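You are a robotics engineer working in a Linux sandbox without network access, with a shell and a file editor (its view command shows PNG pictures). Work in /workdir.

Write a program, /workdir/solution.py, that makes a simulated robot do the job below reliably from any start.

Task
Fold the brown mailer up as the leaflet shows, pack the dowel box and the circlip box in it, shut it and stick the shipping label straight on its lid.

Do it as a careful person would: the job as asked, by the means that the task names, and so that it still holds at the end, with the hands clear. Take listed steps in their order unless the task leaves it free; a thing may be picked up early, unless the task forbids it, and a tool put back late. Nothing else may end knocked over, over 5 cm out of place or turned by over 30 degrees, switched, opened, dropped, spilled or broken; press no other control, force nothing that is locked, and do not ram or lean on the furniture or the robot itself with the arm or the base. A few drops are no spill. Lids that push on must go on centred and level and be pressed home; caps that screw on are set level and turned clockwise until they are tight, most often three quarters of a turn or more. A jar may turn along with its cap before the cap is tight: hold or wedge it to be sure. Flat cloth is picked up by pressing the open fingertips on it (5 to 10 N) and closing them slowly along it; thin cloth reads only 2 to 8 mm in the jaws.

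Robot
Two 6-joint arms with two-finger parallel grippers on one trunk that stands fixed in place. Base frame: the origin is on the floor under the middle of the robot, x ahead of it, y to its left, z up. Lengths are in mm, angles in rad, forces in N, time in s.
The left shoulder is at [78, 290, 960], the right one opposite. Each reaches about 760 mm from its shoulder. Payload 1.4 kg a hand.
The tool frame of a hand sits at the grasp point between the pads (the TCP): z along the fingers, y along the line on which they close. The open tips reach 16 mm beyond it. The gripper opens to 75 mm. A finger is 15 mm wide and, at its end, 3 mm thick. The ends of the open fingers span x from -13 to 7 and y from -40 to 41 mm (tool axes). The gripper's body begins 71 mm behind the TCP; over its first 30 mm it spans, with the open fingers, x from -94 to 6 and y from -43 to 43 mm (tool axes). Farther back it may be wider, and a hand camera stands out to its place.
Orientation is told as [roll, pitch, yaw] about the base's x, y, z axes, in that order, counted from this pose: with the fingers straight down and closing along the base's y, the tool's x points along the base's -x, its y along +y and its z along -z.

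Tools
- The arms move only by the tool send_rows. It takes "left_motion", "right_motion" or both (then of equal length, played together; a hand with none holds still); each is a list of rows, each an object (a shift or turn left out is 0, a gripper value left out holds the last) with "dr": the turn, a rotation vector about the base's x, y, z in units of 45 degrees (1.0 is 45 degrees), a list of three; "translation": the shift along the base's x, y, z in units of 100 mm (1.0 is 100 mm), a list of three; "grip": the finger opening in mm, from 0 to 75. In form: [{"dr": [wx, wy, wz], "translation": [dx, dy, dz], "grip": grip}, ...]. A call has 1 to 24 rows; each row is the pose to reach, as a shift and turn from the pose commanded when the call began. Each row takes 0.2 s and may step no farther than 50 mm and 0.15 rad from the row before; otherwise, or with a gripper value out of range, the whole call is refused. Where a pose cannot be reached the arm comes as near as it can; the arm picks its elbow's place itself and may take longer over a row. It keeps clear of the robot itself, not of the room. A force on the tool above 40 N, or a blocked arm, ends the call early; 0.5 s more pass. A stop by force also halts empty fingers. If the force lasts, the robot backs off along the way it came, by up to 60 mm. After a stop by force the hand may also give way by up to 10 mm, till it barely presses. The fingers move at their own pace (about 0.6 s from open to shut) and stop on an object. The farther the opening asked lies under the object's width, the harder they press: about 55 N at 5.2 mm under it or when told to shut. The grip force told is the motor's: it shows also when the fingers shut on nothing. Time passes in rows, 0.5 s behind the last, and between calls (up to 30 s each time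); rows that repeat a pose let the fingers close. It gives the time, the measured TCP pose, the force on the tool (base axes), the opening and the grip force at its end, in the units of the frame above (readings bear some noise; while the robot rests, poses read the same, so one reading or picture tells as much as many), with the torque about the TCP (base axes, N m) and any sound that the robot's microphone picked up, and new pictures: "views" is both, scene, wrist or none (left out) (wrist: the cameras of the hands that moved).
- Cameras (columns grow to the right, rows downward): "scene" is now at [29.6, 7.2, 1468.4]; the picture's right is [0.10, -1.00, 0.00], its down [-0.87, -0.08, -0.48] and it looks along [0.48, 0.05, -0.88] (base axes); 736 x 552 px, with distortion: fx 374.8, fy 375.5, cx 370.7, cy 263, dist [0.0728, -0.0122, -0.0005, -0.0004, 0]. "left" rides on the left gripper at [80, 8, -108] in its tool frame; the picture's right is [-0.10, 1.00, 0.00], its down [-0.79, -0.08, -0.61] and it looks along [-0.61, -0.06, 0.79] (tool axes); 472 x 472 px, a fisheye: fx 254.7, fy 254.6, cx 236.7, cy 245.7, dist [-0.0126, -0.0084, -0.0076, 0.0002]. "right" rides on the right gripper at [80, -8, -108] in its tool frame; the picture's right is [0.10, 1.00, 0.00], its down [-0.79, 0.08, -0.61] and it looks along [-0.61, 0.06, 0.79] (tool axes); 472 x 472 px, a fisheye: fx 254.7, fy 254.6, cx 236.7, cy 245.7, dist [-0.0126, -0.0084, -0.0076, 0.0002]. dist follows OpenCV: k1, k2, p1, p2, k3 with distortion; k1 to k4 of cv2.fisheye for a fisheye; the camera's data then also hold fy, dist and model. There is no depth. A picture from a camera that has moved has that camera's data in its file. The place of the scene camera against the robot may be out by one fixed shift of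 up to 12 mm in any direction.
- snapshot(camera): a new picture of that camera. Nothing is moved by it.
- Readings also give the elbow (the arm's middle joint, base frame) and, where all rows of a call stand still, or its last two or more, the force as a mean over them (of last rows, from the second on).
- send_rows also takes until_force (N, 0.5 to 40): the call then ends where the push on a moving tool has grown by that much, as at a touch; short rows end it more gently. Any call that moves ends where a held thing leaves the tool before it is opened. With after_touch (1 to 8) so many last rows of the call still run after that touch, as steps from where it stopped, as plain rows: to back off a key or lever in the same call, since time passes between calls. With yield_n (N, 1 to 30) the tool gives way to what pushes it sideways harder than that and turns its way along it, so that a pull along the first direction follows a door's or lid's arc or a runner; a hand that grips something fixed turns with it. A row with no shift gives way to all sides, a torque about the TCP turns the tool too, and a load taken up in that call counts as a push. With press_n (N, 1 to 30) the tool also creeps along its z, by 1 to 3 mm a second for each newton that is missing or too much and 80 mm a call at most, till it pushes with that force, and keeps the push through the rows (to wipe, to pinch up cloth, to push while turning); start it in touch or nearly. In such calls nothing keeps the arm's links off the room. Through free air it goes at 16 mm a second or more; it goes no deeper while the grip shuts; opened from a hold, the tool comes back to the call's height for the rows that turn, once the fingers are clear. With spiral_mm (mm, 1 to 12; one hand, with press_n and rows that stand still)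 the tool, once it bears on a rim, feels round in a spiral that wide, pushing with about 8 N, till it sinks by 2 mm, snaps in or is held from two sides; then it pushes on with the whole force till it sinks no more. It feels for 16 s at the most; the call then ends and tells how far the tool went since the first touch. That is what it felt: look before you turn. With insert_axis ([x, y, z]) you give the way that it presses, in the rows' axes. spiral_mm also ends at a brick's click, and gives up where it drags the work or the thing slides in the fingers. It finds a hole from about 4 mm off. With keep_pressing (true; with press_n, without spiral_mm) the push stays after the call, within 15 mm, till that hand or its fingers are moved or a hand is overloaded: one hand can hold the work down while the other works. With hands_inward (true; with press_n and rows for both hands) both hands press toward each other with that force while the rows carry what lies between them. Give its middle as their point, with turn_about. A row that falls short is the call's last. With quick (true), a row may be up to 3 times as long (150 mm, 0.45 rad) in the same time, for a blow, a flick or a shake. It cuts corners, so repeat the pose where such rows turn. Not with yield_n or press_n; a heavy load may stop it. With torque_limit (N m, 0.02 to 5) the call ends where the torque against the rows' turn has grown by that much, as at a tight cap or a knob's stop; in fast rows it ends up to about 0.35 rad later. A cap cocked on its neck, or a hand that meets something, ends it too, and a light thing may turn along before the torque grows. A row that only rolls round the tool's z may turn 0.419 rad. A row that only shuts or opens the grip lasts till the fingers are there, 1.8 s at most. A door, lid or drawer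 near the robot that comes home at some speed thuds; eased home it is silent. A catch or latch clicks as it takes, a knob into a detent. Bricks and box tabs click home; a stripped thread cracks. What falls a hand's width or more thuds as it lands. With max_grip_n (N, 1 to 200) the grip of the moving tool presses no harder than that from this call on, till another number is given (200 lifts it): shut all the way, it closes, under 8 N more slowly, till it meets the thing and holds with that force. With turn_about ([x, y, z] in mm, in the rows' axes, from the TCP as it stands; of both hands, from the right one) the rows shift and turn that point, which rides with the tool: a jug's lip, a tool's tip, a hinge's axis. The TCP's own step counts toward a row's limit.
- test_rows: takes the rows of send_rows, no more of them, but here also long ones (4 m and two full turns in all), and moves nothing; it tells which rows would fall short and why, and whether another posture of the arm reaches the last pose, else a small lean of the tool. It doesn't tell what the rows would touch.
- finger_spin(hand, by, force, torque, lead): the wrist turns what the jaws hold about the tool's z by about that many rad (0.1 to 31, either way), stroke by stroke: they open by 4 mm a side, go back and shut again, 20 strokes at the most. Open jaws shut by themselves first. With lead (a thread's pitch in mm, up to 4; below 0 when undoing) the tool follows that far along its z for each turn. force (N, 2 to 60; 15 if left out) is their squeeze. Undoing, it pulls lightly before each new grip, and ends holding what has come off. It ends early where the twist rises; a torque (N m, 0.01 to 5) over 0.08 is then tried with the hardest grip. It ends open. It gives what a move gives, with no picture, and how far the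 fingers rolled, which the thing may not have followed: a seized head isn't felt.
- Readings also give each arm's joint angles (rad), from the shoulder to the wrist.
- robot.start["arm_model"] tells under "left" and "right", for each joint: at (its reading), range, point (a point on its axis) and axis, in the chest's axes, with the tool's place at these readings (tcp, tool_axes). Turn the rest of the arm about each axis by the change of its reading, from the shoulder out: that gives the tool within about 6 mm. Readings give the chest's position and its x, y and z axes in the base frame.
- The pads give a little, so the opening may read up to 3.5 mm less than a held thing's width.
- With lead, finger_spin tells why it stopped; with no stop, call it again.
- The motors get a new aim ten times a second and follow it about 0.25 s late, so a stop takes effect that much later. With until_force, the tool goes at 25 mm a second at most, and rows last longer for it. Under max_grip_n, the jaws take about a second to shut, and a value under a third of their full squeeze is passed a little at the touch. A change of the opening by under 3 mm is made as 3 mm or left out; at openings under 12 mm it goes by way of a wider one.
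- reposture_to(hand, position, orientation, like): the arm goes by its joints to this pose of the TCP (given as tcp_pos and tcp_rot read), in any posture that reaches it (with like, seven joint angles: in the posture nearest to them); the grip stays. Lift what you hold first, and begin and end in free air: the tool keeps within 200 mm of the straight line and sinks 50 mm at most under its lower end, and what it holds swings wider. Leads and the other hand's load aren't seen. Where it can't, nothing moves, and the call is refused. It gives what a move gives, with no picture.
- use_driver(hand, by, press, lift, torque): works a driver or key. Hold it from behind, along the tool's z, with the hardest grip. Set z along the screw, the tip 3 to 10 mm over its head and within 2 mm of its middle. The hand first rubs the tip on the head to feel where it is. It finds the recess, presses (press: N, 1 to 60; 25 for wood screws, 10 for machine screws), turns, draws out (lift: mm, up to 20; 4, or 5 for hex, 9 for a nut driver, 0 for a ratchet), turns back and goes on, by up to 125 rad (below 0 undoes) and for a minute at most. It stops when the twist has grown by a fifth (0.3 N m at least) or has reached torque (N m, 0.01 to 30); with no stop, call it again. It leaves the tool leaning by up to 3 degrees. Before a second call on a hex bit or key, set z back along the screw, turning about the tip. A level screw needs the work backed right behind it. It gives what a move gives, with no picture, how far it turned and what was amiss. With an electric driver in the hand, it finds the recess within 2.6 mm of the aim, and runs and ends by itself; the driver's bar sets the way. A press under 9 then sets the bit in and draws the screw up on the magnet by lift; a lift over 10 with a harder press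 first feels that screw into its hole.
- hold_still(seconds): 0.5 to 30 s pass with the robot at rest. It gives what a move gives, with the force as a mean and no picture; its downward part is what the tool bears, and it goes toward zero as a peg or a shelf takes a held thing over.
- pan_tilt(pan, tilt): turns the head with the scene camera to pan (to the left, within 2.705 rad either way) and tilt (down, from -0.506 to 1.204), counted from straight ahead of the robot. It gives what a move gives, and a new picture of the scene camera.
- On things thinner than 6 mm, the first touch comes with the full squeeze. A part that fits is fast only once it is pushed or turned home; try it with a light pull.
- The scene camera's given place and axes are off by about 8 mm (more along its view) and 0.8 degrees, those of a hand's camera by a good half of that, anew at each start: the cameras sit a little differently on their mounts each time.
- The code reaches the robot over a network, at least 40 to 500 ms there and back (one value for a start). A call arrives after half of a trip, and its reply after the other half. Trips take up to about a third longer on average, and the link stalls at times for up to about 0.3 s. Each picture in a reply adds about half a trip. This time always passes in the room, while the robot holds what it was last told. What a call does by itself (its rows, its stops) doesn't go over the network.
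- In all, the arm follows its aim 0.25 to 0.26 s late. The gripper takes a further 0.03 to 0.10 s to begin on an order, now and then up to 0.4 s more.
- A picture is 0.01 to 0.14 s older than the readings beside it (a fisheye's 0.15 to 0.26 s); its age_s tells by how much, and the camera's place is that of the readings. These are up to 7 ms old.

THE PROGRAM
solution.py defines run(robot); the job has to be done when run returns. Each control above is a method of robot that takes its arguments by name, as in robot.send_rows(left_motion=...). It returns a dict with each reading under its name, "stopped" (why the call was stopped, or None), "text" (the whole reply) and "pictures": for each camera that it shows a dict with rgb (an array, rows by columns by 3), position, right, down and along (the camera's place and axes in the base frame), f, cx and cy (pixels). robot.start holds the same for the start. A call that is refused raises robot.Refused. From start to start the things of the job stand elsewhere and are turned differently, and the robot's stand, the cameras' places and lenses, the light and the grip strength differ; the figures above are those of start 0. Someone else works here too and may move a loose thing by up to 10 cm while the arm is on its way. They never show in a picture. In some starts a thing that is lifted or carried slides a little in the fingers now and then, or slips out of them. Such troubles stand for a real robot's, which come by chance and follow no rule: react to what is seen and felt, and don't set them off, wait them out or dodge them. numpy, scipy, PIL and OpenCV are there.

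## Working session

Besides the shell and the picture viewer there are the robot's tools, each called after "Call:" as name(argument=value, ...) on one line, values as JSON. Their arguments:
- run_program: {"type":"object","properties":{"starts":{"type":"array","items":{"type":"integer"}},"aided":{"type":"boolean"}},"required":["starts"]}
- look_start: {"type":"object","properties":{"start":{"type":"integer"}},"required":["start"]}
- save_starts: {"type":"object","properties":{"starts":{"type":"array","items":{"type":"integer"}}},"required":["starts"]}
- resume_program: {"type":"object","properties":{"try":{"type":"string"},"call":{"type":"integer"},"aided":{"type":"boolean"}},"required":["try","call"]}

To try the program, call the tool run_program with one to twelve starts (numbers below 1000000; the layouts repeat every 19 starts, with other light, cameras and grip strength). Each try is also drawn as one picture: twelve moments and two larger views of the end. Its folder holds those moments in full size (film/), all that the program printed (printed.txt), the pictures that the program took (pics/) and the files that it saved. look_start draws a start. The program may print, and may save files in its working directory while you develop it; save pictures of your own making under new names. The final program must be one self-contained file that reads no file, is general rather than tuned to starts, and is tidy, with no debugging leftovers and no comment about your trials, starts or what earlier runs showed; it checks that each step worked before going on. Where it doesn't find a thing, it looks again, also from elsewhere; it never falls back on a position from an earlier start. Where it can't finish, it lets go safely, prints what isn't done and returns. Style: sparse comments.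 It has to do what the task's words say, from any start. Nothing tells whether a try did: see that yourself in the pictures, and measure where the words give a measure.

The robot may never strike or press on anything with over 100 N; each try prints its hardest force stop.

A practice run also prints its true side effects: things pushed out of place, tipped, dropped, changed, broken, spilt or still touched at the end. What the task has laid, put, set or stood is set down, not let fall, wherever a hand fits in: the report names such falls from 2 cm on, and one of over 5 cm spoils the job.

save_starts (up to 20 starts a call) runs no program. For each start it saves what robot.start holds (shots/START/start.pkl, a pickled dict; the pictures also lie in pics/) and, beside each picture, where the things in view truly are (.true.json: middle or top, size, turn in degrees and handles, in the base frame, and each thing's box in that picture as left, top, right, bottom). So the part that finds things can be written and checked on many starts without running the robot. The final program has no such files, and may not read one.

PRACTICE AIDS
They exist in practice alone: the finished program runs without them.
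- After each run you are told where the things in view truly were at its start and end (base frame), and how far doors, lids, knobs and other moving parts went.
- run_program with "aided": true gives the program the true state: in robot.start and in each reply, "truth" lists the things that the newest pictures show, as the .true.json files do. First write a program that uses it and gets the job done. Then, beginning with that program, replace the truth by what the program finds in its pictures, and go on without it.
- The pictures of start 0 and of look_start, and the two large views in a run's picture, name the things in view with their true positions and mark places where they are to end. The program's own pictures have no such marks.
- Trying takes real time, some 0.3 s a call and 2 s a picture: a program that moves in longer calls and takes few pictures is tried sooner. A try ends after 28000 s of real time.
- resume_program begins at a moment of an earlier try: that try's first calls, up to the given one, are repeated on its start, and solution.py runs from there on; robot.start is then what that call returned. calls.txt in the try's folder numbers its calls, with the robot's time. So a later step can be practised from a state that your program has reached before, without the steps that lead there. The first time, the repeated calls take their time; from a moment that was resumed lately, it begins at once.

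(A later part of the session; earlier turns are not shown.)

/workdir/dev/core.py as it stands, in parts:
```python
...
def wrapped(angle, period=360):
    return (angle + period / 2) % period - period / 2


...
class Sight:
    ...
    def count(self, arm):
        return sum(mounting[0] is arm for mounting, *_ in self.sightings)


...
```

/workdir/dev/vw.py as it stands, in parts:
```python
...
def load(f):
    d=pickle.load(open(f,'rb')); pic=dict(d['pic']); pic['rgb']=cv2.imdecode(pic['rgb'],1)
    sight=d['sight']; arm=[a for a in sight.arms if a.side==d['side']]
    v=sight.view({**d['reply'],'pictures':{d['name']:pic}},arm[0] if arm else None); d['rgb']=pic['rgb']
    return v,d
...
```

```bash
cd /workdir && cat > /tmp/calib.py <<'E'
import sys,glob,pickle,numpy as np,re
sys.path.insert(0,'/workdir/dev')
import core
from core import *
np.set_printoptions(precision=1,suppress=True,linewidth=220)
for d in sorted(glob.glob('/workdir/runs/%s_*'%sys.argv[1])):
    f=d+'/state03.pkl'
    try: st=pickle.load(open(f,'rb'))
    except Exception as e: print(d,e); continue
    j=st['job']; M=st['truth'][1]
    print(d[-12:],'first',j.first,'err',wrapped(j.mailer.place-M[:3]),'scene',j.sight.scene_error*[1,1,1,57,57,57],'n',[j.sight.count(a) for a in j.body.arms.values()],len(j.sight.sightings))
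    for s,a in j.body.arms.items(): print('   ',a.name[0],a.error[:3],np.degrees(a.error[3:9]),a.error[9:12],np.degrees(a.error[12:]))
E
python /tmp/calib.py 113; sed -n '/^def ear_paths/,/^EARS/p' src/g_paths.py; sed -n '/^class Hook/,/^TIP_FLOOR/p' src/g_paths.py; grep -n "^LOOKS" -A4 src/g_paths.py
```

```text
113_start100 first -1 err [8.  0.3 0.1] scene [-10.9  -4.6  15.1  -0.3  -0.3   0. ] n [7, 7] 16
    r [-2.2 -0.7  1.3] [ 0.1 -0.8  0.4 -3.3 -1.4 -3.1] [-2.8 -1.1  3.7] [-0.5  0.1  0.3]
    l [ 0.5 -1.4  0.5] [ 0.4 -0.5 -0.3 -1.8 -0.6 -2.5] [ 5.  -0.4  0.6] [-0.2  0.6  0.4]
113_start112 first 1 err [-13.2  -3.   -1.6] scene [-4.5  7.4  6.6 -0.6 -0.1  0.8] n [7, 7] 16
    r [ 7.4 -1.2 -3.6] [-1.3 -0.7  0.1  4.9  1.1 -0.1] [ 2.5 -4.8  5.4] [-0.5  0.  -0. ]
    l [-6.5  0.3  1.4] [-1.  -0.1  0.1 -1.4  0.8 -2.9] [-2.5 -1.7 -4.1] [-0.4 -0.2  0. ]
113_start118 first -1 err [ 0.  -2.4 -0.7] scene [-1.1 10.2  1.4 -0.2  0.2  0.6] n [7, 6] 15
    r [ 5.7  2.3 -1.5] [-0.5 -0.6  0.   1.3  0.1  3.7] [-0.3 -5.2 -1.4] [-0.1  0.1 -0. ]
    l [-4.  -2.5  1.2] [-0.9 -0.4 -0.2 -1.6  2.5 -2.5] [ -2.4   2.  -17. ] [-0.3  0.4  0.4]
113_start119 first -1 err [ 9.1  1.  -0.4] scene [-1.8 -4.8  0.4 -0.5 -0.4 -0.1] n [7, 6] 15
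    r [-2.6 -0.3  0.8] [ 0.2 -0.7  0.2 -3.2 -1.4 -2.6] [ 1.9 -0.8 -1.6] [-0.4  0.2  0.2]
    l [ 1.8 -0.1  1.2] [ 0.4 -0.4 -0.3 -2.2 -0.9 -2.9] [ 1.8  1.5 -7.5] [-0.2  0.1  0.2]
113_start126 first -1 err [3.5 4.6 0.7] scene [ 2.1 -7.8 -5.3  0.  -0.1 -0.4] n [7, 7] 16
    r [-2.   2.3  0.7] [ 0.3 -0.5 -0.3 -1.8 -0.4  1.2] [-2.6  4.1 -6.5] [-0.5  0.2  0.1]
    l [ 1.  -1.9 -0.8] [-0.2 -0.7  0.3 -1.3  2.3 -3. ] [-0.9  1.9 10. ] [-0.5  0.   0.2]
113_start127 first -1 err [-7.8  1.7 -0.1] scene [ 0.   6.9 -1.  -0.7 -0.2  0.1] n [7, 7] 16
    r [-1.5  1.  -1.8] [ 0.6 -1.   0.4  0.5 -1.9 -0.3] [-3.4  4.8 -5.6] [-0.4  0.1  0.2]
    l [ 2.7 -1.   0.2] [ 0.5 -0.6  0.6  1.5 -1.  -5.5] [-0.7 -4.  -4.1] [-0.4  0.1  0.3]
113_start128 first -1 err [0.3 0.9 0.2] scene [-6.4  0.2  5.2  0.1 -0.3  0.8] n [7, 7] 16
    r [1.9 1.2 1.6] [ 0.2 -0.3  0.3 -0.9 -1.1  0.8] [ 0.2  2.4 -3.1] [-0.4  0.1  0.1]
    l [-2.2 -2.5  0. ] [-0.3 -0.9  0.4 -1.4  1.8 -1.4] [0.  1.4 5.7] [-0.4  0.2  0.2]
113_start129 first -1 err [ 2.7 -5.3 -0.5] scene [ 2.4  7.  12.   0.5  0.1  1.2] n [7, 7] 16
    r [ 6.  -0.8 -2.6] [-0.6 -0.5 -0.4  2.2 -1.4 -0.7] [ 0.7 -0.4  3.7] [-0.2 -0.   0. ]
    l [-5.5  1.3  0.6] [-0.5 -0.8  0.4 -3.6 -0.6  2. ] [ 2.5  0.1 -3.1] [-0.8  0.3  0.1]
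113_start130 first 1 err [10.   2.9  0. ] scene [ -1.9 -12.1  16.1   0.1   0.5   0.2] n [7, 7] 16
    r [ 1.2 -0.6  0.8] [-0.5 -0.4 -0.3 -2.1  1.  -1.8] [-1.7  2.8  2.9] [-1.  -0.1  0. ]
    l [-4.3  0.2  0.1] [-0.3 -0.6 -0.2 -3.5  1.8 -1.4] [-0.1 -2.4  1. ] [-0.1 -0.2 -0.1]
113_start131 first 1 err [-12.4  -1.5  -1.1] scene [-3.   7.7 -8.3 -0.5  0.4  0.7] n [7, 7] 16
    r [ 8.  -0.6 -2.6] [-1.3 -0.4  0.1  4.6  1.1 -0. ] [ 1.8  0.2 -2.2] [-0.6  0.1  0.1]
    l [-6.1  0.   2.7] [-0.9 -0.2  0.2 -1.6  1.  -3.1] [ 1.7 -2.9 -1.3] [0.6 0.3 0.3]
113_start132 first -1 err [-10.4  -1.    0.1] scene [-0.8 12.4 15.7 -0.7  0.1  0. ] n [7, 7] 16
    r [-1.   0.5  1. ] [ 0.4 -0.5  0.6  0.5 -1.2  1.9] [0.2 1.2 0.7] [-0.7 -0.1 -0.2]
    l [ 2.1 -0.7 -0.5] [ 0.4 -0.3  0.3  2.7 -0.1 -0.5] [-0.2  1.8 -0.9] [-0.3  0.2  0.1]
113_start138 first 1 err [ 8.7  2.2 -0.2] scene [ 0.9 -6.3 13.  -0.5  0.   0.2] n [7, 7] 16
    r [-2.1  0.2  1. ] [ 0.3 -0.8  0.2 -3.1 -1.4 -2.9] [ 0.5  2.1 -0.7] [-0.3 -0.4 -0.2]
    l [ 0.2 -0.1 -0.6] [ 0.6 -0.6 -0.3 -1.8 -1.  -2.9] [-0.4 -2.2  2.7] [-0.5  0.   0.1]
def ear_paths(end, wall):
    """Shut fingertips push the front (-1) or back (1) ear in: approach, push, return."""
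    leaning = shift(*BACK_CREASE) @ frame(rx(min(wall - 80, 0))) @ shift(*-BACK_CREASE)

    def way(x, y, z, twist, pitch, lean, angle=0, force=0, pace=14):
        return Way((x, -end * y, z), hand(90 - end * twist, pitch, -end * lean), (-3, 0, 15), 0,
                   force * vec(-sind(angle), -end * cosd(angle), 0), pace)

    if end < 0:
        near = [(178, -40, 70, 0, -30, 10), (168, -88, 26, 0, -30, 6), (142, -104, 20, 0, -30, 0),
                (114, -100, 18, 0, -30, 0)]
        push = [(116, -78, 17, 0, -30, 0, -20, 0.5), (123, -55, 16, 0, -30, 0, 20, 1), (122, -35, 14, 0, -30, 0, 50, 1)]
    else:
        near = [(155, -60, 95, 0, -33, 25), (140, -78, 58, 0, -33, 25), (128, -86, 32, 0, -33, 25)]
        push = [(126, -68, 32, 0, -33, 20, 5, 1), (123, -53, 25, 0, -35, 5, 25, 1), (120, -36, 15, 0, -33, -3, 50, 1)]
    push += [(112, -22, 13, -10, -30, 0, 75, 1), (92, -19, 12, -20, -33, 12, 100, 1),
             (76, -19, 12, -25, -33, 22, 120, 1), (64, -25, 12, -25, -33, 22, 135, 1.5),
             (57, -30, 12, -25, -33, 22, 145, 1.5), (54, -35, 12, -25, -33, 22, 155, 1.5)]
    leave = [(60, -22, 14, -25, -33, 22), (76, -13, 45, -20, -33, 18), (100, -5, 85, -10, -33, 12)]
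    return [[way(*w, pace=pace).placed(leaning) for w in path] for path, pace in ((near, 30), (push, 14), (leave, 25))]


EARS = {'back ear': 1, 'front ear': -1}
class Hook:
    """Lifts the edge of a flat flap by the friction of one pad, then works that pad under it."""

    def __init__(self, crease, direction, reach, yaw, finger, opening, lift, push):
        self.edge = lambda angle: crease + direction(angle) * reach
        corner, out = vec(-13, finger * opening / 2, 13), direction(0)

        def turn(t, twist=0):
            return hand(yaw - finger * (7 - 5 * t - twist), 16 - 34 * t, -finger * (12 + 4 * t))

        start = Way(self.edge(0), turn(0), corner, opening, pace=20)
        self.above = start.but(7 * out + 12 * UP)
        self.land = [start.but(7 * out - UP, pace=5), start.but(7 * out, force=-6.8 * UP, pace=7)]
        self.pick = [start.but(force=-out * push * part - UP * down)
                     for part, down in ((0.5, 8), (1, 8), (1, 6.8), (1, 3.2))]
        self.pick += [start.but(self.edge(lift * t) - self.edge(0),
                                force=direction(lift * t + 90) * t - direction(lift * t) * push)
                      for t in (0.1, 0.35, 0.65, 1)]
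        turns = [turn(t) for t in (0.2, 0.4, 0.6, 0.8, 1)] + [turn(1, 6), turn(1, 11)]
        self.walk = [Way(self.edge(lift), R, corner, opening, self.pick[-1].force, 20) for R in turns]
        self.out = out
        self.ways = [self.above, self.land[-1], self.pick[-1], self.walk[-1]]


# Front and back wall. The floor is tipped up by its front edge, the front wall is
# pinched and the floor let down again, which breaks the front crease.

FRONT_HOOK = Hook(vec(52, 54, 0), forth, 168.5, 90, 1, 30, 6.5, 7)
PRESS_BACK = Way((15, 92, 3), hand(88, -33, 18), grip=0, force=-18 * UP)
CLEAR_OF_BACK = [Way((170, 110, 130), hand(80, -25)), Way((230, 40, 150), hand(70, -25))]
PRESS_FLOOR = Way((62, 32, 3), hand(85, -33, 12), grip=0, force=-20 * UP)


def by_front_wall(angle):
    return Way(FRONT_CREASE + 52 * OUT + 40.5 * forth(angle), hand(90, -38, angle - 90), pace=25)


def leave_front(angle):
    way = by_front_wall(angle)
    return [way, way.but(grip=12), way.but(grip=28), way.but(45 * UP)]


def tipping(angle):
    t = np.clip((angle - 28) / 42, 0, 1)
    force = 2 * forth(angle + 90) - forth(angle) * np.interp(angle, (10, 25, 50, 80), (6, 4, 3, 0))
    return Way(FRONT_HOOK.edge(angle) - UP * np.clip((angle - 30) * 0.3, 0, 13),
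               hand(99 - 9 * t, -18 - 14 * t, 12 * t - 16), (7, 15, 7), force=force, pace=20)


def pinching(point, turn, openings=(30, 15, 3)):
    """Shuts or opens the jaws with the outer pad standing still."""
    return [Way(point, turn, pad(gap), 0 if gap == 3 else gap) for gap in openings]


TIP_FLOOR = [tipping(angle) for angle in (10, 14, 18, 22, 28, 36, 44, 52, 60, 70, 80, 92)]
36:LOOKS = [Way(point, hand(*turn), TCP, 75, pace=45) for point, turn in (
37-    ((117, 281, 114), (-7, -1, 5)), ((190, 313, 130), (54, -39, 33)), ((156, 413, 148), (92, -5, 12)),
38-    ((195, 375, 127), (123, -38, -33)), ((149, 345, 143), (87, -5, -35)))]
39-SCOUTING = Way((310, 470, 180), hand(25, -38), grip=0, pace=45)
40-REST = Way((195, -10, 140), hand(65, -28), pace=45)
```

```bash
cd /workdir && sed -n '125,140p' runs/113_start119/calls.txt | cut -c1-260; grep -n "fold_ear" runs/113_start100/log.txt runs/113_start138/log.txt | cut -c1-200; cat > /tmp/rep.py <<'E'
import sys,pickle
def stream(f):
    with open(f,'rb') as h:
        while True:
            try: yield pickle.load(h)
            except EOFError: return
for n,c,r in stream(sys.argv[1]+'/replies.pkl'):
    if n in map(int,sys.argv[2:]): print(n,c,r['text'][:1500])
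E
python /tmp/rep.py runs/113_start119 134 135
```

```text
125 303.2 s send_rows
126 303.3 s snapshot
127 305.9 s send_rows
128 308.2 s send_rows
129 312.9 s send_rows
130 316.6 s hold_still
131 318.3 s send_rows
132 320.2 s send_rows
133 320.3 s snapshot
134 324.3 s send_rows
135 329.6 s send_rows
136 333.3 s hold_still
137 335.2 s send_rows
138 337.1 s send_rows
139 337.3 s snapshot
140 340.9 s send_rows
runs/113_start100/log.txt:56:99 fold_ears/carry L[ 32. -88.  42.] lag[-1.  7.  3.] f[-1.  1.  2.] g2.4 M421,-2,-90 z743 t1 
runs/113_start100/log.txt:57:100 fold_ears/carry L[ 33. -95.  42.] lag[1. 7. 4.] f[0. 1. 2.] g2.4 M414,-3,-90 z743 t1 
runs/113_start100/log.txt:59:102 fold_ears/carry/renew_hold L[-52. -55.  42.] lag[-2. -2.  1.] f[-2. -2. 14.] g2.4 M414,-2,-90 
runs/113_start100/log.txt:60:104 fold_ears/fold_ear R[54. 35. 12.] lag[ 8.  4. -1.] f[ 2. -1.  0.] g0.0 M415,3,-87 rbe=133 bw=64
runs/113_start100/log.txt:61:106 fold_ears/fold_ear R[100.   5.  85.] lag[-0. -1. -3.] f[-0. -2. -0.] g0.0 M416,3,-88 rbe=76
runs/113_start100/log.txt:64:110 fold_ears/fold_ear R[ 54. -35.  12.] lag[ 2. -3. -3.] f[ 2.  1. -0.] g0.0 M416,3,-88 rfe=156
runs/113_start100/log.txt:65:112 fold_ears/fold_ear R[100.  -5.  85.] lag[ 1. -2. -3.] f[-1. -3. -1.] g0.0 M416,2,-88 rfe=90
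runs/113_start100/log.txt:68:116 fold_ears/take_front R[ 52. -55.  42.] lag[1. 2. 4.] f[1. 0. 0.] g33.9 M416,2,-88 
runs/113_start100/log.txt:69:117 fold_ears/take_front/pinch R[ 52. -55.  42.] lag[0. 0. 3.] f[2. 1. 3.] g2.4 M416,2,-88 
runs/113_start100/log.txt:71:119 fold_ears/take_front/hand_over/release L[-52. -55.  87.] lag[ 1. -2. -2.] f[-1. -2.  0.] g28.3 M416,2,-88 
runs/113_start100/log.txt:73:123 fold_ears/fold_ear L[-54.  39.  17.] lag[-3.  5.  3.] f[-0. -2.  0.] g0.0 M418,1,-90 bw=74 lbe=152
runs/113_start100/log.txt:74:125 fold_ears/fold_ear L[-100.   30.   95.] lag[-0. -3. -4.] f[-1. -1. -1.] g0.0 M418,1,-90 lbe=87
runs/113_start100/log.txt:77:129 fold_ears/fold_ear L[-54. -35.  12.] lag[-1. -3. -2.] f[-0.  2. -1.] g0.0 M419,1,-90 lfe=154
runs/113_start100/log.txt:78:131 fold_ears/fold_ear L[-100.   -5.   85.] lag[ 1. -3. -4.] f[ 0.  0. -1.] g0.0 M419,1,-90 lfe=88
runs/113_start138/log.txt:58:103 fold_ears/carry R[-19. -86.  42.] lag[1. 4. 2.] f[1. 1. 3.] g2.4 M414,-5,-91 
runs/113_start138/log.txt:59:104 fold_ears/carry R[-20. -90.  42.] lag[-1.  5.  2.] f[2. 2. 3.] g2.4 M411,-3,-91 
runs/113_start138/log.txt:61:106 fold_ears/carry/renew_hold R[ 52. -55.  42.] lag[ 1. -1.  1.] f[-0. -1. 14.] g2.4 M412,-4,-92 
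runs/113_start138/log.txt:62:108 fold_ears/fold_ear L[-54.  35.  12.] lag[-5.  7.  2.] f[-0. -1.  0.] g0.0 M414,-10,-94 bw=72 lbe=137
runs/113_start138/log.txt:63:110 fold_ears/fold_ear L[-100.    5.   85.] lag[-0. -2. -4.] f[ 0.  1. -1.] g0.0 M414,-10,-94 bw=65 lbe=79
runs/113_start138/log.txt:66:114 fold_ears/fold_ear L[-54. -35.  12.] lag[-2. -3. -3.] f[-1.  1. -0.] g0.0 M414,-10,-94 lfe=153
runs/113_start138/log.txt:67:116 fold_ears/fold_ear L[-100.   -5.   85.] lag[ 0. -3. -4.] f[-1.  1. -1.] g0.0 M414,-10,-94 lfe=88
runs/113_start138/log.txt:70:120 fold_ears/take_front L[-52. -55.  42.] lag[0. 2. 4.] f[-1. -1. -0.] g33.9 M414,-10,-94 
runs/113_start138/log.txt:71:121 fold_ears/take_front/pinch L[-52. -55.  42.] lag[ 1. -1.  4.] f[-2. -0.  3.] g2.4 M414,-10,-94 
runs/113_start138/log.txt:73:123 fold_ears/take_front/hand_over/release R[ 52. -55.  87.] lag[ 1. -2. -2.] f[ 0. -1. -0.] g28.3 M415,-9,-93 
runs/113_start138/log.txt:75:127 fold_ears/fold_ear R[54. 39. 17.] lag[3. 5. 3.] f[ 0. -1.  0.] g0.0 M417,-9,-92 rbe=152 bw=72 lid=-28
runs/113_start138/log.txt:76:129 fold_ears/fold_ear R[100.  30.  95.] lag[-1. -4. -3.] f[ 0. -2. -1.] g0.0 M417,-9,-92 rbe=87
runs/113_start138/log.txt:79:133 fold_ears/fold_ear R[ 54. -35.  12.] lag[ 2. -2. -1.] f[-0.  2. -1.] g0.0 M417,-8,-92 rfe=154
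runs/113_start138/log.txt:80:135 fold_ears/fold_ear R[100.  -5.  85.] lag[-1. -5. -3.] f[-1.  2. -0.] g0.0 M417,-9,-92 rfe=89
134 send_rows time_s: 324.3
left_tcp_pos: [357.7, 59.7, 795.8]
left_tcp_rot: [-0.03, -0.63, -1.466]
left_force: [-1.1, 1.1, 15.1]
left_moment: [0.1, 0.03, 0.12]
left_finger_gap: 2.6
left_grip_force: 57.3
left_joint angles: [0.541, 0.447, 0.0, 2.122, 0.183, 1.061, -0.833]
left_elbow: [174.9, 231.1, 1197.9]
right_tcp_pos: [404.1, -178.8, 837.2]
right_tcp_rot: [0.197, -0.579, 1.626]
right_force: [0.4, 0.0, 0.5]
right_moment: [0.02, 0.02, -0.02]
right_finger_gap: 0.0
right_grip_force: 43.9
right_joint angles: [0.185, 0.6, 0.0, 1.648, 1.045, 0.979, -1.548]
right_elbow: [225.9, -269.0, 1178.2]
left joints allow a turn about the tool's z of: [1.222, -3.142]
right joints allow a turn about the tool's z of: [3.665, -0.349]
chest position: [-0.2, -0.1, 960.1]
chest axes: [[1.0, 0.0, 0.0002], [0.0, 1.0, 0.0], [-0.0002, 0.0, 1.0]]
head pan, tilt: [0.002, 1.079]
stops so far: 1
135 send_rows time_s: 329.6
left_tcp_pos: [358.8, 59.6, 795.9]
left_tcp_rot: [-0.028, -0.632, -1.464]
left_force: [-1.8, 2.0, 14.0]
left_moment: [-0.11, -0.02, 0.03]
left_finger_gap: 2.6
left_grip_force: 57.3
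left_joint angles: [0.539, 0.449, 0.0, 2.121, 0.182, 1.061, -0.831]
left_elbow: [174.9, 231.1, 1197.9]
right_tcp_pos: [391.3, -59.9, 771.4]
right_tcp_rot: [0.468, -0.599, 1.159]
right_force: [0.9, 0.6, -0.4]
right_moment: [0.03, 0.02, 0.0]
right_finger_gap: 0.0
right_grip_force: 43.4
right_joint angles: [0.412, 0.796, 0.0, 1.663, 0.597, 0.834, -0.859]
right_elbow: [251.1, -216.2, 1145.1]
left joints allow a turn about the tool's z of: [1.222, -2.967]
right joints allow a turn about the tool's z of: [2.967, -1.222]
chest position: [-0.2, -0.1, 960.1]
chest axes: [[1.0, 0.0, 0.0002], [0.0, 1.0, 0.0], [-0.0002, 0.0, 1.0]]
head pan, tilt: [0.002, 1.079]
stops so far: 1
```

```bash
cd /workdir && cat src/h_plan.py
```

```text
# ---------------------------------------------------------------- planning

FLOOR_CORNERS = cuboid((-88, 88), (-54, 54), [0])
STANDING = {'front': 86, 'back': 80, 'lid': -30}
STANDING_SIZES = ((0, (180, 112, 66)), (85, (260, 60, 160)), (115, (150, 50, 205)))
BLANK_ENDS = np.array([(125, 10, 0), (-125, 10, 0)])
DRAG_SPOTS = [vec(x * side, y, CARD) for side in SIDES
              for x, y in ((0, -80), (0, 170), (0, 225), (125, 10), (165, 0), (95, -82), (95, 85), (65, 170))]


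def for_hand(side, *paths):
    return [(side, way) for path in paths for way in path]


class Stage:
    """What a stretch of the work asks of the mailer's place: ways, room for the card, table under some points.

    With `together`, the hands are at the last two ways at the same time.
    """

    def __init__(self, ways, folds=(), supported=FLOOR_CORNERS, usual=(380, 0, -90), together=False):
        self.ways, self.supported, self.usual, self.together = ways, supported, vec(*usual), together
        self.card = apply(inverse(planar((0, 0, 0))), np.vstack(Mailer((0, 0, 0), folds).outlines(1))[::3])

    def placed(self, place):
        T = planar(place)
        return [(side, way.placed(T, side)) for side, way in self.ways]


def side_folds(side, outer=90, top=88, inner=91):
    return {('outer', side): outer, ('top', side): top, ('inner', side): inner}


def ear_folds(angle, sides=SIDES):
    return {(ear, side): angle for ear in EARS for side in sides}


FOLDED = {**STANDING, **ear_folds(90), **side_folds(RIGHT), **side_folds(LEFT)}


@cache
def front_stage(first):
    ways = (for_hand(first, FRONT_HOOK.ways, TIP_FLOOR[::3], PINCH_FRONT[:1], LOWER_FLOOR[::3], FRONT_OVER[-1:])
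            + for_hand(-first, [PRESS_BACK, PRESS_FLOOR], CLEAR_OF_BACK))
    return Stage(ways, supported=[*FLOOR_CORNERS, (52 * first, -119, 0)], usual=(352, -52 * first, 22 * first - 90))


@cache
def back_stage(first):
    ways = (for_hand(first, [by_front_wall(88)])
            + for_hand(-first, reach_for_wing(42, 0)[:2], BACK_OVER[::2], BACK_BACK[-1:]))
    return Stage(ways, {'front': 89, 'back': 42}, usual=(360, -40 * first, 15 * first - 90))


@cache
def ear_stage():
    paths = [path[1::2] for end in EARS.values() for path in ear_paths(end, 80)] + [[by_front_wall(88)]]
    return Stage(for_hand(RIGHT, *paths) + for_hand(LEFT, *paths), STANDING)


@cache
def side_stage(side, first):
    ways = for_hand(side, SIDE_HOOK.ways, CURL[::2], [PINCH_SIDE], RAISE_SIDE[::2], LEAVE_SIDE[-1:], BEHIND_SIDE,
                    ROLL_OVER[::3], [by_front_wall(93), rocking(8)[1], seating()[1]])
    ways += for_hand(-side, [*reach_for_lid(74, -30), LID_GRIP.way(-25)] if first else [by_front_wall(93)])
    folds = {**STANDING, **ear_folds(85), **({} if first else side_folds(-side))}
    return Stage(ways, folds, [*FLOOR_CORNERS, (240 * side, 8, 0)], together=not first)


def aside_stage(side):
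    return Stage(for_hand(side, [by_front_wall(93)]), FOLDED, usual=(360, 130, -90))


def closing_stage(heading, slope):
    packing = [box_grasp(size).placed(planar(place, CARD)) for size, _, place in BOXES.values()]
    labelling = [laying_label(heading, slope)[1], *leaving_label(heading, slope)[::2]]
    ways = for_hand(RIGHT, packing, WINGS[RIGHT][0], WINGS[RIGHT][1][2::3], REACH_TUCK, map(tucking, (0, 55, 115)),
                    STEER_DOWN[::4], [PRESS_LID[-1], dab(0, 25)])
    ways += for_hand(LEFT, reach_for_lid(90, -27), WINGS[LEFT][0], WINGS[LEFT][1][2::3], LEAVE_HALF[1:], REACH_BACK,
                     [BACKSTOP], [way.placed(np.eye(4), LEFT) for way in labelling])
    return Stage(ways, FOLDED, usual=(388, 10, -96))


class Room:
    """What stands on the table, and the choice of places and ways that keep clear of it."""

    def __init__(self, arms, table, leaflet, label):
        self.arms, (self.front, self.right), self.leaflet = arms, table, leaflet
        self.feeder = Block((*apply(label.frame, (0, 31, 0))[:2], label.place[2]), (120, 144, FEEDER_TOP), np.eye(4))
        self.blocks, self.places = [self.leaflet, self.feeder], {}

    def avoid(self, boxes):
        """From now on the mailer's places also keep clear of these boxes."""
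        self.blocks, self.places = [self.leaflet, self.feeder, *boxes], {}

    def solids(self, ways):
        """For each hand: its joints at its ways, and points on the hand and forearm."""
        for side, arm in self.arms.items():
            poses = np.array([way.pose for other, way in ways if other == side])
            if len(poses):
                q = arm.joints_for(poses)
                yield q, np.concatenate(arm.solids(q + arm.error[3:9], 50)[:-1], 1)

    def strain(self, ways, blocks=None):
        """Shortfalls of joint room and of clearance; one is slight."""
        parts = [[]]
        for q, points in self.solids(ways):
            parts += [(11 - joint_room(q)) / 4, (50 - np.degrees(q[:, 2])) / 9,
                      (33 - CHEST.distance(points).min(1)) / 7]
            parts += [(28 - block.distance(points).min(1)) / 8 for block in blocks or self.blocks]
        parts.append([(24 - self.lead_room(side, way)) / 5 for side, way in ways if way.force[2] < -10])
        return np.maximum(np.concatenate(parts), 0)

    def lead_room(self, side, way):
        """A hand that presses is commanded beyond its place, and that pose too must be clear of the chest."""
        arm = self.arms[side]
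        solids = arm.solids(arm.solve(arm.command(way.pose, way.force, way.moment)), 20)
        return CHEST.distance(np.vstack(solids[:-1]) - arm.error[:3]).min()

    def inside(self, points):
        return np.minimum(points[..., 0] - self.front, points[..., 1] - self.right)

    def misfit(self, place, stage):
        card, ways = apply(planar(place), stage.card), stage.placed(place)
        clear = [block.distance(card).min() for block in self.blocks]
        clear.append(self.inside(apply(planar(place), stage.supported)).min())
        if stage.together:
            right, left = (points[0] for _, points in self.solids(ways[-2:]))
            clear.append(cKDTree(right).query(left)[0].min() - 10)
        jamming = max(18 - clear[0], 0)        # card that touches the leaflet's foot sticks under it
        return np.r_[self.strain(ways), np.maximum(22 - vec(*clear), 0) / 4, jamming,
                     (place - stage.usual) / (60, 60, 10)]

    def cost(self, place, stage):
        return float((self.misfit(place, stage) ** 2).sum())

    def suits(self, place, goal, stage):
        off, excess = abs(offset(place, goal)), self.cost(place, stage) - self.cost(goal, stage)
        return (off < (7, 7, 2.5)).all() and excess < 25 or (off < (25, 25, 7)).all() and excess < 3

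    def refined(self, place, stage):
        return least_squares(self.misfit, place, x_scale=(10, 10, 2), args=(stage,), max_nfev=25).x

    def best_place(self, stage):
        """Starts from the usual place and, where that ends badly, from the best of some others."""
        def cost(place):
            return self.cost(place, stage)

        if stage not in self.places:
            places = [self.refined(stage.usual, stage)]
            if cost(places[0]) > 10:
                others = sorted(stage.usual + cuboid((-60, -20, 20), range(-160, 81, 40), (-15, 0, 15)), key=cost)
                places += [self.refined(place, stage) for place in others[:3]]
            self.places[stage] = min(places, key=cost)
        return self.places[stage]

    def label_grasp(self, label):
        """Heading and slope of the hand that takes the label, the slope to lay it with, and the stage for that."""
        options = []
        for heading in range(-30, 41, 10):
            def taking(slope):
                ways = [way.placed(label.frame) for way in taking_label(heading, slope)]
                return (self.strain(for_hand(LEFT, ways), [self.leaflet]) ** 2).sum() + ((slope - 26) / 5) ** 2

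            take = min(range(18, 41, 2), key=taking)
            for lay in (30, 37, 44):
                stage = closing_stage(heading, lay)
                cost = taking(take) + self.cost(self.best_place(stage), stage) + (heading / 15) ** 2 + lay / 12
                options.append((cost, heading, take, lay, stage))
        return min(options, key=lambda option: option[0])[1:]

    def swept(self, stages, places):
        """Points low over the table that the mailer or a hand will pass."""
        points = []
        for stage, place in zip(stages, places):
            points += [apply(planar(place), stage.card)]
            points += [solid.reshape(-1, 3) for _, solid in self.solids(stage.placed(place))]
        points = np.vstack(points)
        return points[points[:, 2] < TABLE + 45]

    def reach_cost(self, ways, others):
        return float((self.strain(for_hand(RIGHT, ways), [self.leaflet, self.feeder, *others]) ** 2).sum() / 2)

    def grasp_cost(self, box, grasp, others):
        return self.reach_cost([grasp.placed(box.frame).but(height * UP) for height in (0, 35, 70, 100)], others)

    def is_far(self, box):
        return np.hypot(*(box.place[:2] - self.arms[RIGHT].base[:2])) > 525

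    def best_grasp(self, box, others, pitches=(PACKING_PITCH,)):
        """Its cost, the box turned to suit it, and the grasp."""
        options = product((box, box.changed(by=(0, 0, 180))), [box_grasp(box.size, pitch) for pitch in pitches])
        return min(((self.grasp_cost(*option, others), *option) for option in options), key=lambda option: option[0])

    def pull(self, box):
        """Shut fingers, leaning toward the shoulder, get behind a far box and draw it nearer."""
        toward = box.frame[:3, 3] - self.arms[RIGHT].base
        heading = np.degrees(np.arctan2(toward[1], toward[0]))
        T = planar((*box.place[:2], heading - 90))
        depth = apply(inverse(T), box.outlines()[0])[:, 1].max()
        way = Way((0, depth + 16, 5), hand(90, 0, -38), (-3, 0, 15), 0, pace=10)
        nearer = np.hypot(*toward[:2]) - 490
        return [way.but(by).placed(T) for by in (35 * UP, TCP, (0, -16 - nearer, 0), (0, -nearer, 35))]

    def parking(self, box, grasp, others, swept):
        """A near place for a box out of the way, from which it can be packed, and its cost."""
        tree, options = cKDTree(swept[:, :2]), []
        for x, y, yaw in product(range(200, 600, 20), range(-500, -80, 20), (90, 135, 180, 225)):
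            spot = box.changed(by=vec(x, y, yaw) - box.place)
            rim = spot.outlines()[0][::4]
            clear = min(tree.query(rim[:, :2])[0].min() - 10, self.inside(rim).min() + 15,
                        *(block.distance(rim).min() for block in (self.leaflet, *others)))
            if not self.is_far(spot):
                options.append((max(35 - clear, 0) + np.linalg.norm((spot.place - box.place)[:2]) / 60, spot))
        options.sort(key=lambda option: option[0])
        return min(((cost + self.grasp_cost(spot, grasp, others) + self.best_grasp(spot, others)[0], spot)
                    for cost, spot in options[:120]), key=lambda option: option[0])

    def route(self, place, goal):
        """Places for the blank on its way to the goal, a stroke apart, where it touches nothing."""
        places = []
        for _ in range(12):
            far = np.linalg.norm(apply(planar(goal), BLANK_ENDS) - apply(planar(place), BLANK_ENDS), axis=1).max()
            if far <= 65:
                break
            place = between(place, goal, 1 / np.ceil(far / 65))
            place = self.refined(place, Stage([], usual=place))
            places.append(place)
        return places + [goal]

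    def drag_stroke(self, place, end):
        """Ways for both hands that press on the blank and slide it to that place; they slip by a third."""
        def stroke(side, spot):
            middle = apply(planar(place), (0, 60, 0))
            angle, move = offset(place, end)[2], apply(planar(end), (0, 60, 0)) - middle
            points = [middle + move * t + rz(angle * t) @ (apply(planar(place), spot) - middle)
                      for t in np.linspace(0, 1.45, 5)]
            turn = rz(-90) @ hand(50 * side, -20)
            return pushing([Way(point, turn, grip=0, force=-6 * UP, pace=14) for point in points], 3)

        options = []
        for spots in permutations(DRAG_SPOTS[:8] + DRAG_SPOTS[11:], 2):
            paths = {side: stroke(side, spot) for side, spot in zip(SIDES, spots)}
            apart = min((b.point - a.point)[1] for a, b in zip(*paths.values()))
            if apart > 150:
                ways = [(side, way) for side in SIDES for way in paths[side][::4]]
                edge = min(self.inside(way.point) for _, way in ways)
                middle = np.linalg.norm(np.mean(spots, 0)[:2] - (0, 50))
                cost = ((self.strain(ways) ** 2).sum() + max(20 - edge, 0) + (max(220 - apart, 0) / 40) ** 2
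                        + (middle / 40) ** 2 + (max(abs(spot[0]) for spot in spots) > 150))
                options.append((cost, paths))
        return min(options, key=lambda option: option[0])[1]


def between(place, goal, t):
    """A place on the way to the goal, turning about the middle of the blank."""
    yaw = place[2] + offset(place, goal)[2] * t
    middle = apply(planar(place), (0, 60, 0)) * (1 - t) + apply(planar(goal), (0, 60, 0)) * t
    return vec(*(middle - rz(yaw) @ (0, 60, 0))[:2], yaw)
```

```bash
cd /workdir && python /tmp/rep.py runs/113_start119 92 93 94 | grep -v "^chest\|^head\|joints allow"; grep -h "!!" runs/1[01][0-9]_*/log.txt | sed 's/^[0-9]* //; s/row [0-9]*/row N/g; s/[0-9.]* N/X N/g' | cut -c1-170 | sort | uniq -c | sort -rn | head -30
```

```text
92 send_rows time_s: 218.3
left_tcp_pos: [488.2, 144.1, 905.9]
left_tcp_rot: [-0.06, -0.548, -1.917]
left_force: [-1.5, 0.7, 1.8]
left_moment: [0.06, -0.06, -0.03]
left_finger_gap: 2.6
left_grip_force: 56.8
left_joint angles: [0.244, 0.895, 0.0, 0.84, 1.536, 1.033, -1.726]
left_elbow: [279.0, 245.0, 1125.0]
right_tcp_pos: [508.6, 58.0, 793.0]
right_tcp_rot: [0.316, -0.597, 1.152]
right_force: [1.3, 0.6, 0.9]
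right_moment: [0.0, -0.03, 0.02]
right_finger_gap: 0.0
right_grip_force: 44.3
right_joint angles: [0.548, 1.414, 0.0, 0.328, 1.079, 0.977, -0.604]
right_elbow: [300.2, -153.9, 1001.1]
93 send_rows time_s: 221.7
left_tcp_pos: [485.0, 144.4, 906.6]
left_tcp_rot: [-0.073, -0.55, -1.911]
left_force: [0.2, -0.3, 1.1]
left_moment: [0.01, -0.04, 0.0]
left_finger_gap: 2.6
left_grip_force: 57.7
left_joint angles: [0.244, 0.895, 0.0, 0.84, 1.55, 1.033, -1.726]
left_elbow: [279.0, 245.0, 1125.0]
right_tcp_pos: [354.9, -119.7, 890.2]
right_tcp_rot: [0.035, -0.358, 0.843]
right_force: [-1.2, -0.3, -1.7]
right_moment: [0.04, -0.01, 0.01]
right_finger_gap: 0.0
right_grip_force: 43.3
right_joint angles: [0.517, 0.194, 0.0, 1.972, 0.646, 1.424, -0.307]
right_elbow: [122.0, -265.0, 1219.2]
stops so far: 1
stopped in row 11 (right hand): the arm was blocked; the commanded pose is now the measured one
94 send_rows time_s: 222.8
left_tcp_pos: [485.2, 144.4, 906.5]
left_tcp_rot: [-0.071, -0.55, -1.911]
left_force: [-0.4, -0.3, 1.6]
left_moment: [0.07, -0.01, -0.04]
left_finger_gap: 2.6
left_grip_force: 56.4
left_joint angles: [0.244, 0.895, 0.0, 0.84, 1.548, 1.033, -1.726]
left_elbow: [279.0, 245.0, 1125.0]
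right_tcp_pos: [375.0, -108.7, 912.8]
right_tcp_rot: [0.011, -0.422, 0.843]
right_force: [0.4, -1.5, -0.2]
right_moment: [0.01, 0.0, 0.06]
right_finger_gap: 0.0
right_grip_force: 43.7
right_joint angles: [0.517, 0.194, 0.0, 1.892, 0.656, 1.429, -0.3]
right_elbow: [121.0, -265.1, 1218.8]
stops so far: 1
     91 !! stopped in rowX N (right hand): the held thing left the tool; the commanded pose is now the measured one
     91 !! heard: click, click
     64 !! stopped in rowX N (left hand): the held thing left the tool; the commanded pose is now the measured one
     16 !! heard: click, click | stopped in rowX N (right hand): the held thing left the tool; the commanded pose is now the measured one
     12 !! heard: click, click | stopped in rowX N (left hand): the held thing left the tool; the commanded pose is now the measured one
      9 !! stopped in rowX N (right hand): the arm was blocked; the commanded pose is now the measured one
      5 !! left hand out of reach, approached as far as the arm can: rowX N (rowX N: the arm would meet the other arm; short by 19.0 mm and 0.105 rad)
      4 !! stopped in rowX N (left hand): the force on the tool passed its limit at X N (the readings are from after the stop); the commanded pose is now the measured one
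      2 !! right hand out of reach, approached as far as the arm can: rowX N (rowX N: the arm would meet the other arm; short by 9.0 mm and 0.017 rad)
      2 !! left hand out of reach, approached as far as the arm can: rowX N (rowX N: the arm would meet the robot's body; short by 21.0 mm and 0.122 rad)
      2 !! left hand out of reach, approached as far as the arm can: rowX N (rowX N: the arm would meet the other arm; short by 7.0 mm and 0.035 rad)
      2 !! left hand out of reach, approached as far as the arm can: rowX N (rowX N: the arm would meet the other arm; short by 37.0 mm and 0.14 rad)
      2 !! left hand out of reach, approached as far as the arm can: rowX N (rowX N: the arm would meet the other arm; short by 16.0 mm and 0.017 rad)
      1 !! right hand out of reach, approached as far as the arm can: rowX N (rowX N: the arm would meet the other arm; short by 6.0 mm and 0.0 rad)
      1 !! right hand out of reach, approached as far as the arm can: rowX N (rowX N: the arm would meet the other arm; short by 13.0 mm and 0.017 rad)
      1 !! right hand out of reach, approached as far as the arm can: rowX N (rowX N: the arm would meet the other arm; short by 12.0 mm and 0.017 rad)
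      1 !! right hand out of reach, approached as far as the arm can: rowX N (rowX N: the arm would meet the other arm; short by 10.0 mm and 0.017 rad)
      1 !! left hand out of reach, approached as far as the arm can: rowX N (rowX N: the arm would meet the robot's body; short by 8.0 mm and 0.017 rad)
      1 !! left hand out of reach, approached as far as the arm can: rowX N (rowX N: the arm would meet the robot's body; short by 6.0 mm and 0.017 rad)
      1 !! left hand out of reach, approached as far as the arm can: rowX N (rowX N: the arm would meet the robot's body; short by 38.0 mm and 0.105 rad)
      1 !! left hand out of reach, approached as far as the arm can: rowX N (rowX N: the arm would meet the robot's body; short by 35.0 mm and 0.0 rad)
      1 !! left hand out of reach, approached as far as the arm can: rowX N (rowX N: the arm would meet the robot's body; short by 25.0 mm and 0.122 rad)
      1 !! left hand out of reach, approached as far as the arm can: rowX N (rowX N: the arm would meet the robot's body; short by 24.0 mm and 0.14 rad)
      1 !! left hand out of reach, approached as far as the arm can: rowX N (rowX N: the arm would meet the robot's body; short by 20.0 mm and 0.122 rad)
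      1 !! left hand out of reach, approached as far as the arm can: rowX N (rowX N: the arm would meet the robot's body; short by 18.0 mm and 0.052 rad)
      1 !! left hand out of reach, approached as far as the arm can: rowX N (rowX N: the arm would meet the robot's body; short by 10.0 mm and 0.017 rad)
      1 !! left hand out of reach, approached as far as the arm can: rowX N (rowX N: the arm would meet the other arm; short by 9.0 mm and 0.017 rad)
      1 !! left hand out of reach, approached as far as the arm can: rowX N (rowX N: the arm would meet the other arm; short by 6.0 mm and 0.0 rad)
      1 !! left hand out of reach, approached as far as the arm can: rowX N (rowX N: the arm would meet the other arm; short by 36.0 mm and 0.14 rad)
      1 !! left hand out of reach, approached as far as the arm can: rowX N (rowX N: the arm would meet the other arm; short by 32.0 mm and 0.14 rad)
```

```bash
cd /workdir && for d in runs/113_* runs/109_* runs/108_*; do f=$d/log.txt; [ -f $f ] || continue; echo "$(basename $d) blk=$(grep -c 'was blocked' $f) frc=$(grep -c 'passed its limit' $f) left=$(grep -c 'left the tool' $f) short=$(grep -c 'out of reach' $f) | $(grep 'stick_label/release R' $f | tail -1 | grep -o 'lag\[[^]]*\]') $(grep 'fold_wings/release L' $f | tail -1 | grep -o 'lag\[[^]]*\]' | head -1) $(grep 'pack/slide/release' $f | tail -1 | grep -o ' [LR]\[\|lag\[[^]]*\]' | head -2 | tr -d '\n') $(grep 'take_label L' $f | tail -1 | grep -o 'lag\[[^]]*\]')"; done; grep -B2 -A3 "was blocked" runs/1[01][0-9]_*/log.txt | cut -c1-190 | head -70
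```

```text
113_start100 blk=0 frc=0 left=3 short=0 | lag[ 2. -3. -8.] lag[-1. -1. -2.]  R[lag[ 2.  0. -4.] lag[-1.  2. -1.]
113_start112 blk=0 frc=0 left=2 short=0 | lag[ 2. -3. -5.] lag[-1. -4. -5.]  L[lag[-4. -4. -6.] lag[-3. -2. -4.]
113_start118 blk=0 frc=0 left=5 short=0 | lag[ 2.  1. -5.] lag[-0. -5. -8.]  R[lag[ 3. -4. -4.] lag[-3. -3. -2.]
113_start119 blk=1 frc=0 left=0 short=0 |    
113_start126 blk=0 frc=0 left=2 short=0 | lag[ 2. -3. -5.] lag[-3. -2. -5.]  R[lag[ 1. -3. -4.] lag[-3. -4. -6.]
113_start127 blk=0 frc=0 left=3 short=0 | lag[ 2. -3. -6.] lag[ 0. -6. -7.]  R[lag[ 3. -3. -6.] lag[ 0. -1. -6.]
113_start128 blk=0 frc=0 left=3 short=0 | lag[ 5. -4. -7.] lag[-2. -3. -6.]  R[lag[ 3. -3. -6.] lag[-1. -2. -3.]
113_start129 blk=0 frc=0 left=2 short=2 | lag[ 3. -4. -6.] lag[ 0. -1. -3.]  R[lag[ 2. -1. -4.] lag[-1.  2. -0.]
113_start130 blk=0 frc=0 left=3 short=0 | lag[ 3. -1. -5.] lag[-2. -2. -2.]  L[lag[-2. -3. -4.] lag[-1. -2.  1.]
113_start131 blk=0 frc=0 left=8 short=0 | lag[ 2. -3. -5.] lag[-2. -4. -2.]  L[lag[-4. -2. -6.] lag[-1.  0. -5.]
113_start132 blk=0 frc=0 left=2 short=0 | lag[ 4. -3. -8.] lag[ 0. -2. -1.]  R[lag[ 3. -3. -5.] lag[-1.  2. -1.]
113_start138 blk=0 frc=0 left=2 short=0 | lag[ 3. -3. -4.] lag[-2. -2. -2.]  L[lag[-2. -3. -4.] lag[-1. -1. -4.]
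109_start76 blk=0 frc=0 left=2 short=0 | lag[ 2. -2. -6.] lag[-3. -1. -0.]  R[lag[ 2. -2. -5.] lag[-3. -0. -1.]
109_start78 blk=0 frc=0 left=2 short=0 |  lag[-2. -3. -2.]  L[lag[-2. -4. -5.] 
109_start80 blk=0 frc=1 left=3 short=0 | lag[ 1. -2. -4.] lag[-0. -3. -5.]  L[lag[-3. -1. -4.] lag[-1. -1. -2.]
109_start81 blk=0 frc=0 left=3 short=0 |  lag[-2. -0. -3.]  L[lag[-1. -1. -3.] 
109_start83 blk=0 frc=0 left=6 short=0 |  lag[-2. -4. -2.]  L[lag[-3. -5. -5.] 
109_start84 blk=0 frc=0 left=3 short=0 | lag[-0. -0. -2.] lag[ 1. -1.  0.]  R[lag[ 3. -3. -4.] lag[-0.  2. -0.]
109_start85 blk=0 frc=0 left=2 short=0 | lag[  3.  -8. -11.] lag[-1. -2.  0.]  L[lag[-3. -2. -5.] lag[-2. -1. -2.]
109_start86 blk=0 frc=0 left=4 short=0 | lag[ 4.  2. -4.] lag[ 1. -4. -6.]  R[lag[ 1. -4. -4.] lag[ 0. -2.  0.]
109_start89 blk=0 frc=0 left=2 short=0 | lag[ 3. -3. -8.] lag[ 2. -4. -2.]  R[lag[ 2. -4. -6.] lag[-0. -0. -4.]
109_start90 blk=0 frc=0 left=2 short=0 |  lag[-2.  1. -1.]  R[lag[ 2. -3. -5.] 
109_start92 blk=0 frc=0 left=3 short=0 | lag[ 3. -1. -6.] lag[ 0. -3. -0.]  L[lag[-2. -2. -4.] lag[-0. -2.  2.]
109_start93 blk=0 frc=0 left=3 short=0 |  lag[-2. -1. -1.]  L[lag[-5. -0. -6.] 
108_start58 blk=0 frc=0 left=2 short=0 | lag[ 2. -5. -6.] lag[ 1. -1. -1.]  R[lag[ 3. -2. -7.] lag[-2.  2. -1.]
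108_start68 blk=0 frc=0 left=3 short=0 | lag[ 3. -0. -9.] lag[-1. -3. -4.]  R[lag[ 3. -2. -4.] lag[ 0. -1. -5.]
108_start72 blk=0 frc=0 left=2 short=2 | lag[ 3. -5. -7.] lag[-1. -1. -3.]  R[lag[ 2. -4. -5.] lag[0. 2. 0.]
108_start76 blk=0 frc=1 left=2 short=0 |  lag[-4. -6. -8.]  R[lag[ 2. -2. -5.] 
108_start78 blk=0 frc=0 left=2 short=0 |  lag[-1. -3. -0.]  L[lag[-2. -2. -4.] 
108_start79 blk=0 frc=1 left=5 short=0 | lag[ 3. -0. -5.] lag[ 1. -2. -3.]  R[lag[ 3. -5. -5.] lag[ 2. -5. -2.]
108_start81 blk=0 frc=0 left=2 short=0 |    L[lag[-2. -3. -5.] 
108_start82 blk=0 frc=0 left=3 short=0 | lag[ 3. -2. -7.] lag[-1. -3. -5.]  R[lag[ 3. -3. -3.] lag[-3. -1. -5.]
108_start84 blk=0 frc=0 left=4 short=0 |  lag[-2. -6. -6.]  R[lag[ 4. -1. -5.] 
108_start86 blk=0 frc=0 left=2 short=0 |  lag[ -1.  -8. -10.]  R[lag[ 2. -2. -3.] 
108_start88 blk=0 frc=0 left=2 short=0 | lag[ 2. -2. -4.] lag[ 0. -2. -3.]  R[lag[ 1. -1. -3.] lag[-3. -3. -4.]
108_start89 blk=0 frc=0 left=3 short=0 |  lag[-1. -2. -2.]  R[lag[ 3. -1. -5.] 
runs/101_start33/log.txt-203 first_side/latch_side/renew_hold L[-37.  54.  62.] lag[-5. -2. -6.] f[-2.  0. 12.] g2.3 M382,-17,-82 riw=63 row=51
runs/101_start33/log.txt-205 first_side/latch_side R[84. 22. 30.] lag[-1. 22. 27.] f[ 1. -1.  7.] g26.5 M383,-18,-81 riw=74 rwt=47 row=48
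runs/101_start33/log.txt:207 !! stopped in row 17 (right hand): the arm was blocked; the commanded pose is now the measured one
runs/101_start33/log.txt:210 !! stopped in row 15 (right hand): the arm was blocked; the commanded pose is now the measured one
runs/101_start33/log.txt-210 first_side/latch_side/seat_side R[87. 22.  7.] lag[-7. 51. 52.] f[-0.  1.  2.] g12.2 M389,-21,-79 riw=71 rwt=44 bw=77 lid=-11
runs/101_start33/log.txt:212 !! stopped in row 21 (right hand): the arm was blocked; the commanded pose is now the measured one
runs/101_start33/log.txt:214 !! stopped in row 24 (right hand): the arm was blocked; the commanded pose is now the measured one
runs/101_start33/log.txt-214 first_side/latch_side/seat_side R[87. 22.  7.] lag[-18.  52.  55.] f[0. 1. 0.] g12.2 M390,-22,-78 row=56
runs/101_start33/log.txt:215 !! stopped in row 24 (right hand): the arm was blocked; the commanded pose is now the measured one
runs/101_start33/log.txt:217 !! stopped in row 24 (right hand): the arm was blocked; the commanded pose is now the measured one
runs/101_start33/log.txt-217 first_side/latch_side/seat_side R[87. 22.  7.] lag[-24.  40.  57.] f[1. 1. 1.] g12.2 M381,-21,-81 rwt=40 lid=-14
runs/101_start33/log.txt:219 !! stopped in row 24 (right hand): the arm was blocked; the commanded pose is now the measured one
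runs/101_start33/log.txt:221 !! stopped in row 24 (right hand): the arm was blocked; the commanded pose is now the measured one
runs/101_start33/log.txt-221 first_side/latch_side/seat_side R[87. 22.  7.] lag[-27.  47.  57.] f[ 1. -1.  1.] g12.2 M385,-24,-79 riw=64 rwt=36 row=52
runs/101_start33/log.txt-224 first_side/latch_side/seat_side R[87. 22.  7.] lag[ 2. -7. -8.] f[-0. -4. 20.] g12.2 M376,-19,-82 riw=61 rwt=39 row=17 llw=3 lid=-10
runs/101_start33/log.txt-226 first_side/latch_side/seat_side R[87. 22.  7.] lag[ 5. -9. -8.] f[ 1. -4. 24.] g12.4 M377,-17,-81 riw=57 rwt=36 row=1 rfe=83 bw=72 lid=-6
--
runs/113_start119/log.txt-91 raise_front/pinch L[-52.  60. 146.] lag[ 2. -5.  2.] f[ 1. -1.  0.] g2.6 M469,94,-115 z795 t89 fw=0
runs/113_start119/log.txt-92 raise_front/release R[15. 92. 31.] lag[-2.  3.  5.] f[-1.  1.  1.] g0.0 M470,93,-114 z796 t89 
runs/113_start119/log.txt:93 !! stopped in row 11 (right hand): the arm was blocked; the commanded pose is now the measured one
runs/113_start119/log.txt-94 raise_front R[230.  40. 150.] lag[-8.  7.  8.] f[ 1.  1. -0.] g0.0 M470,93,-114 z796 t86 fw=4 bw=86
runs/113_start119/log.txt-95 raise_front L[-52. -54.  42.] lag[ 1.  2. -0.] f[-0. -1.  3.] g2.6 M422,116,-115 fw=88 bw=41
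runs/113_start119/log.txt-96   fit card [ 431.  117. -115.] share 0.97 err 9.0,1.3,0.3 bw=41(41) [1]
```

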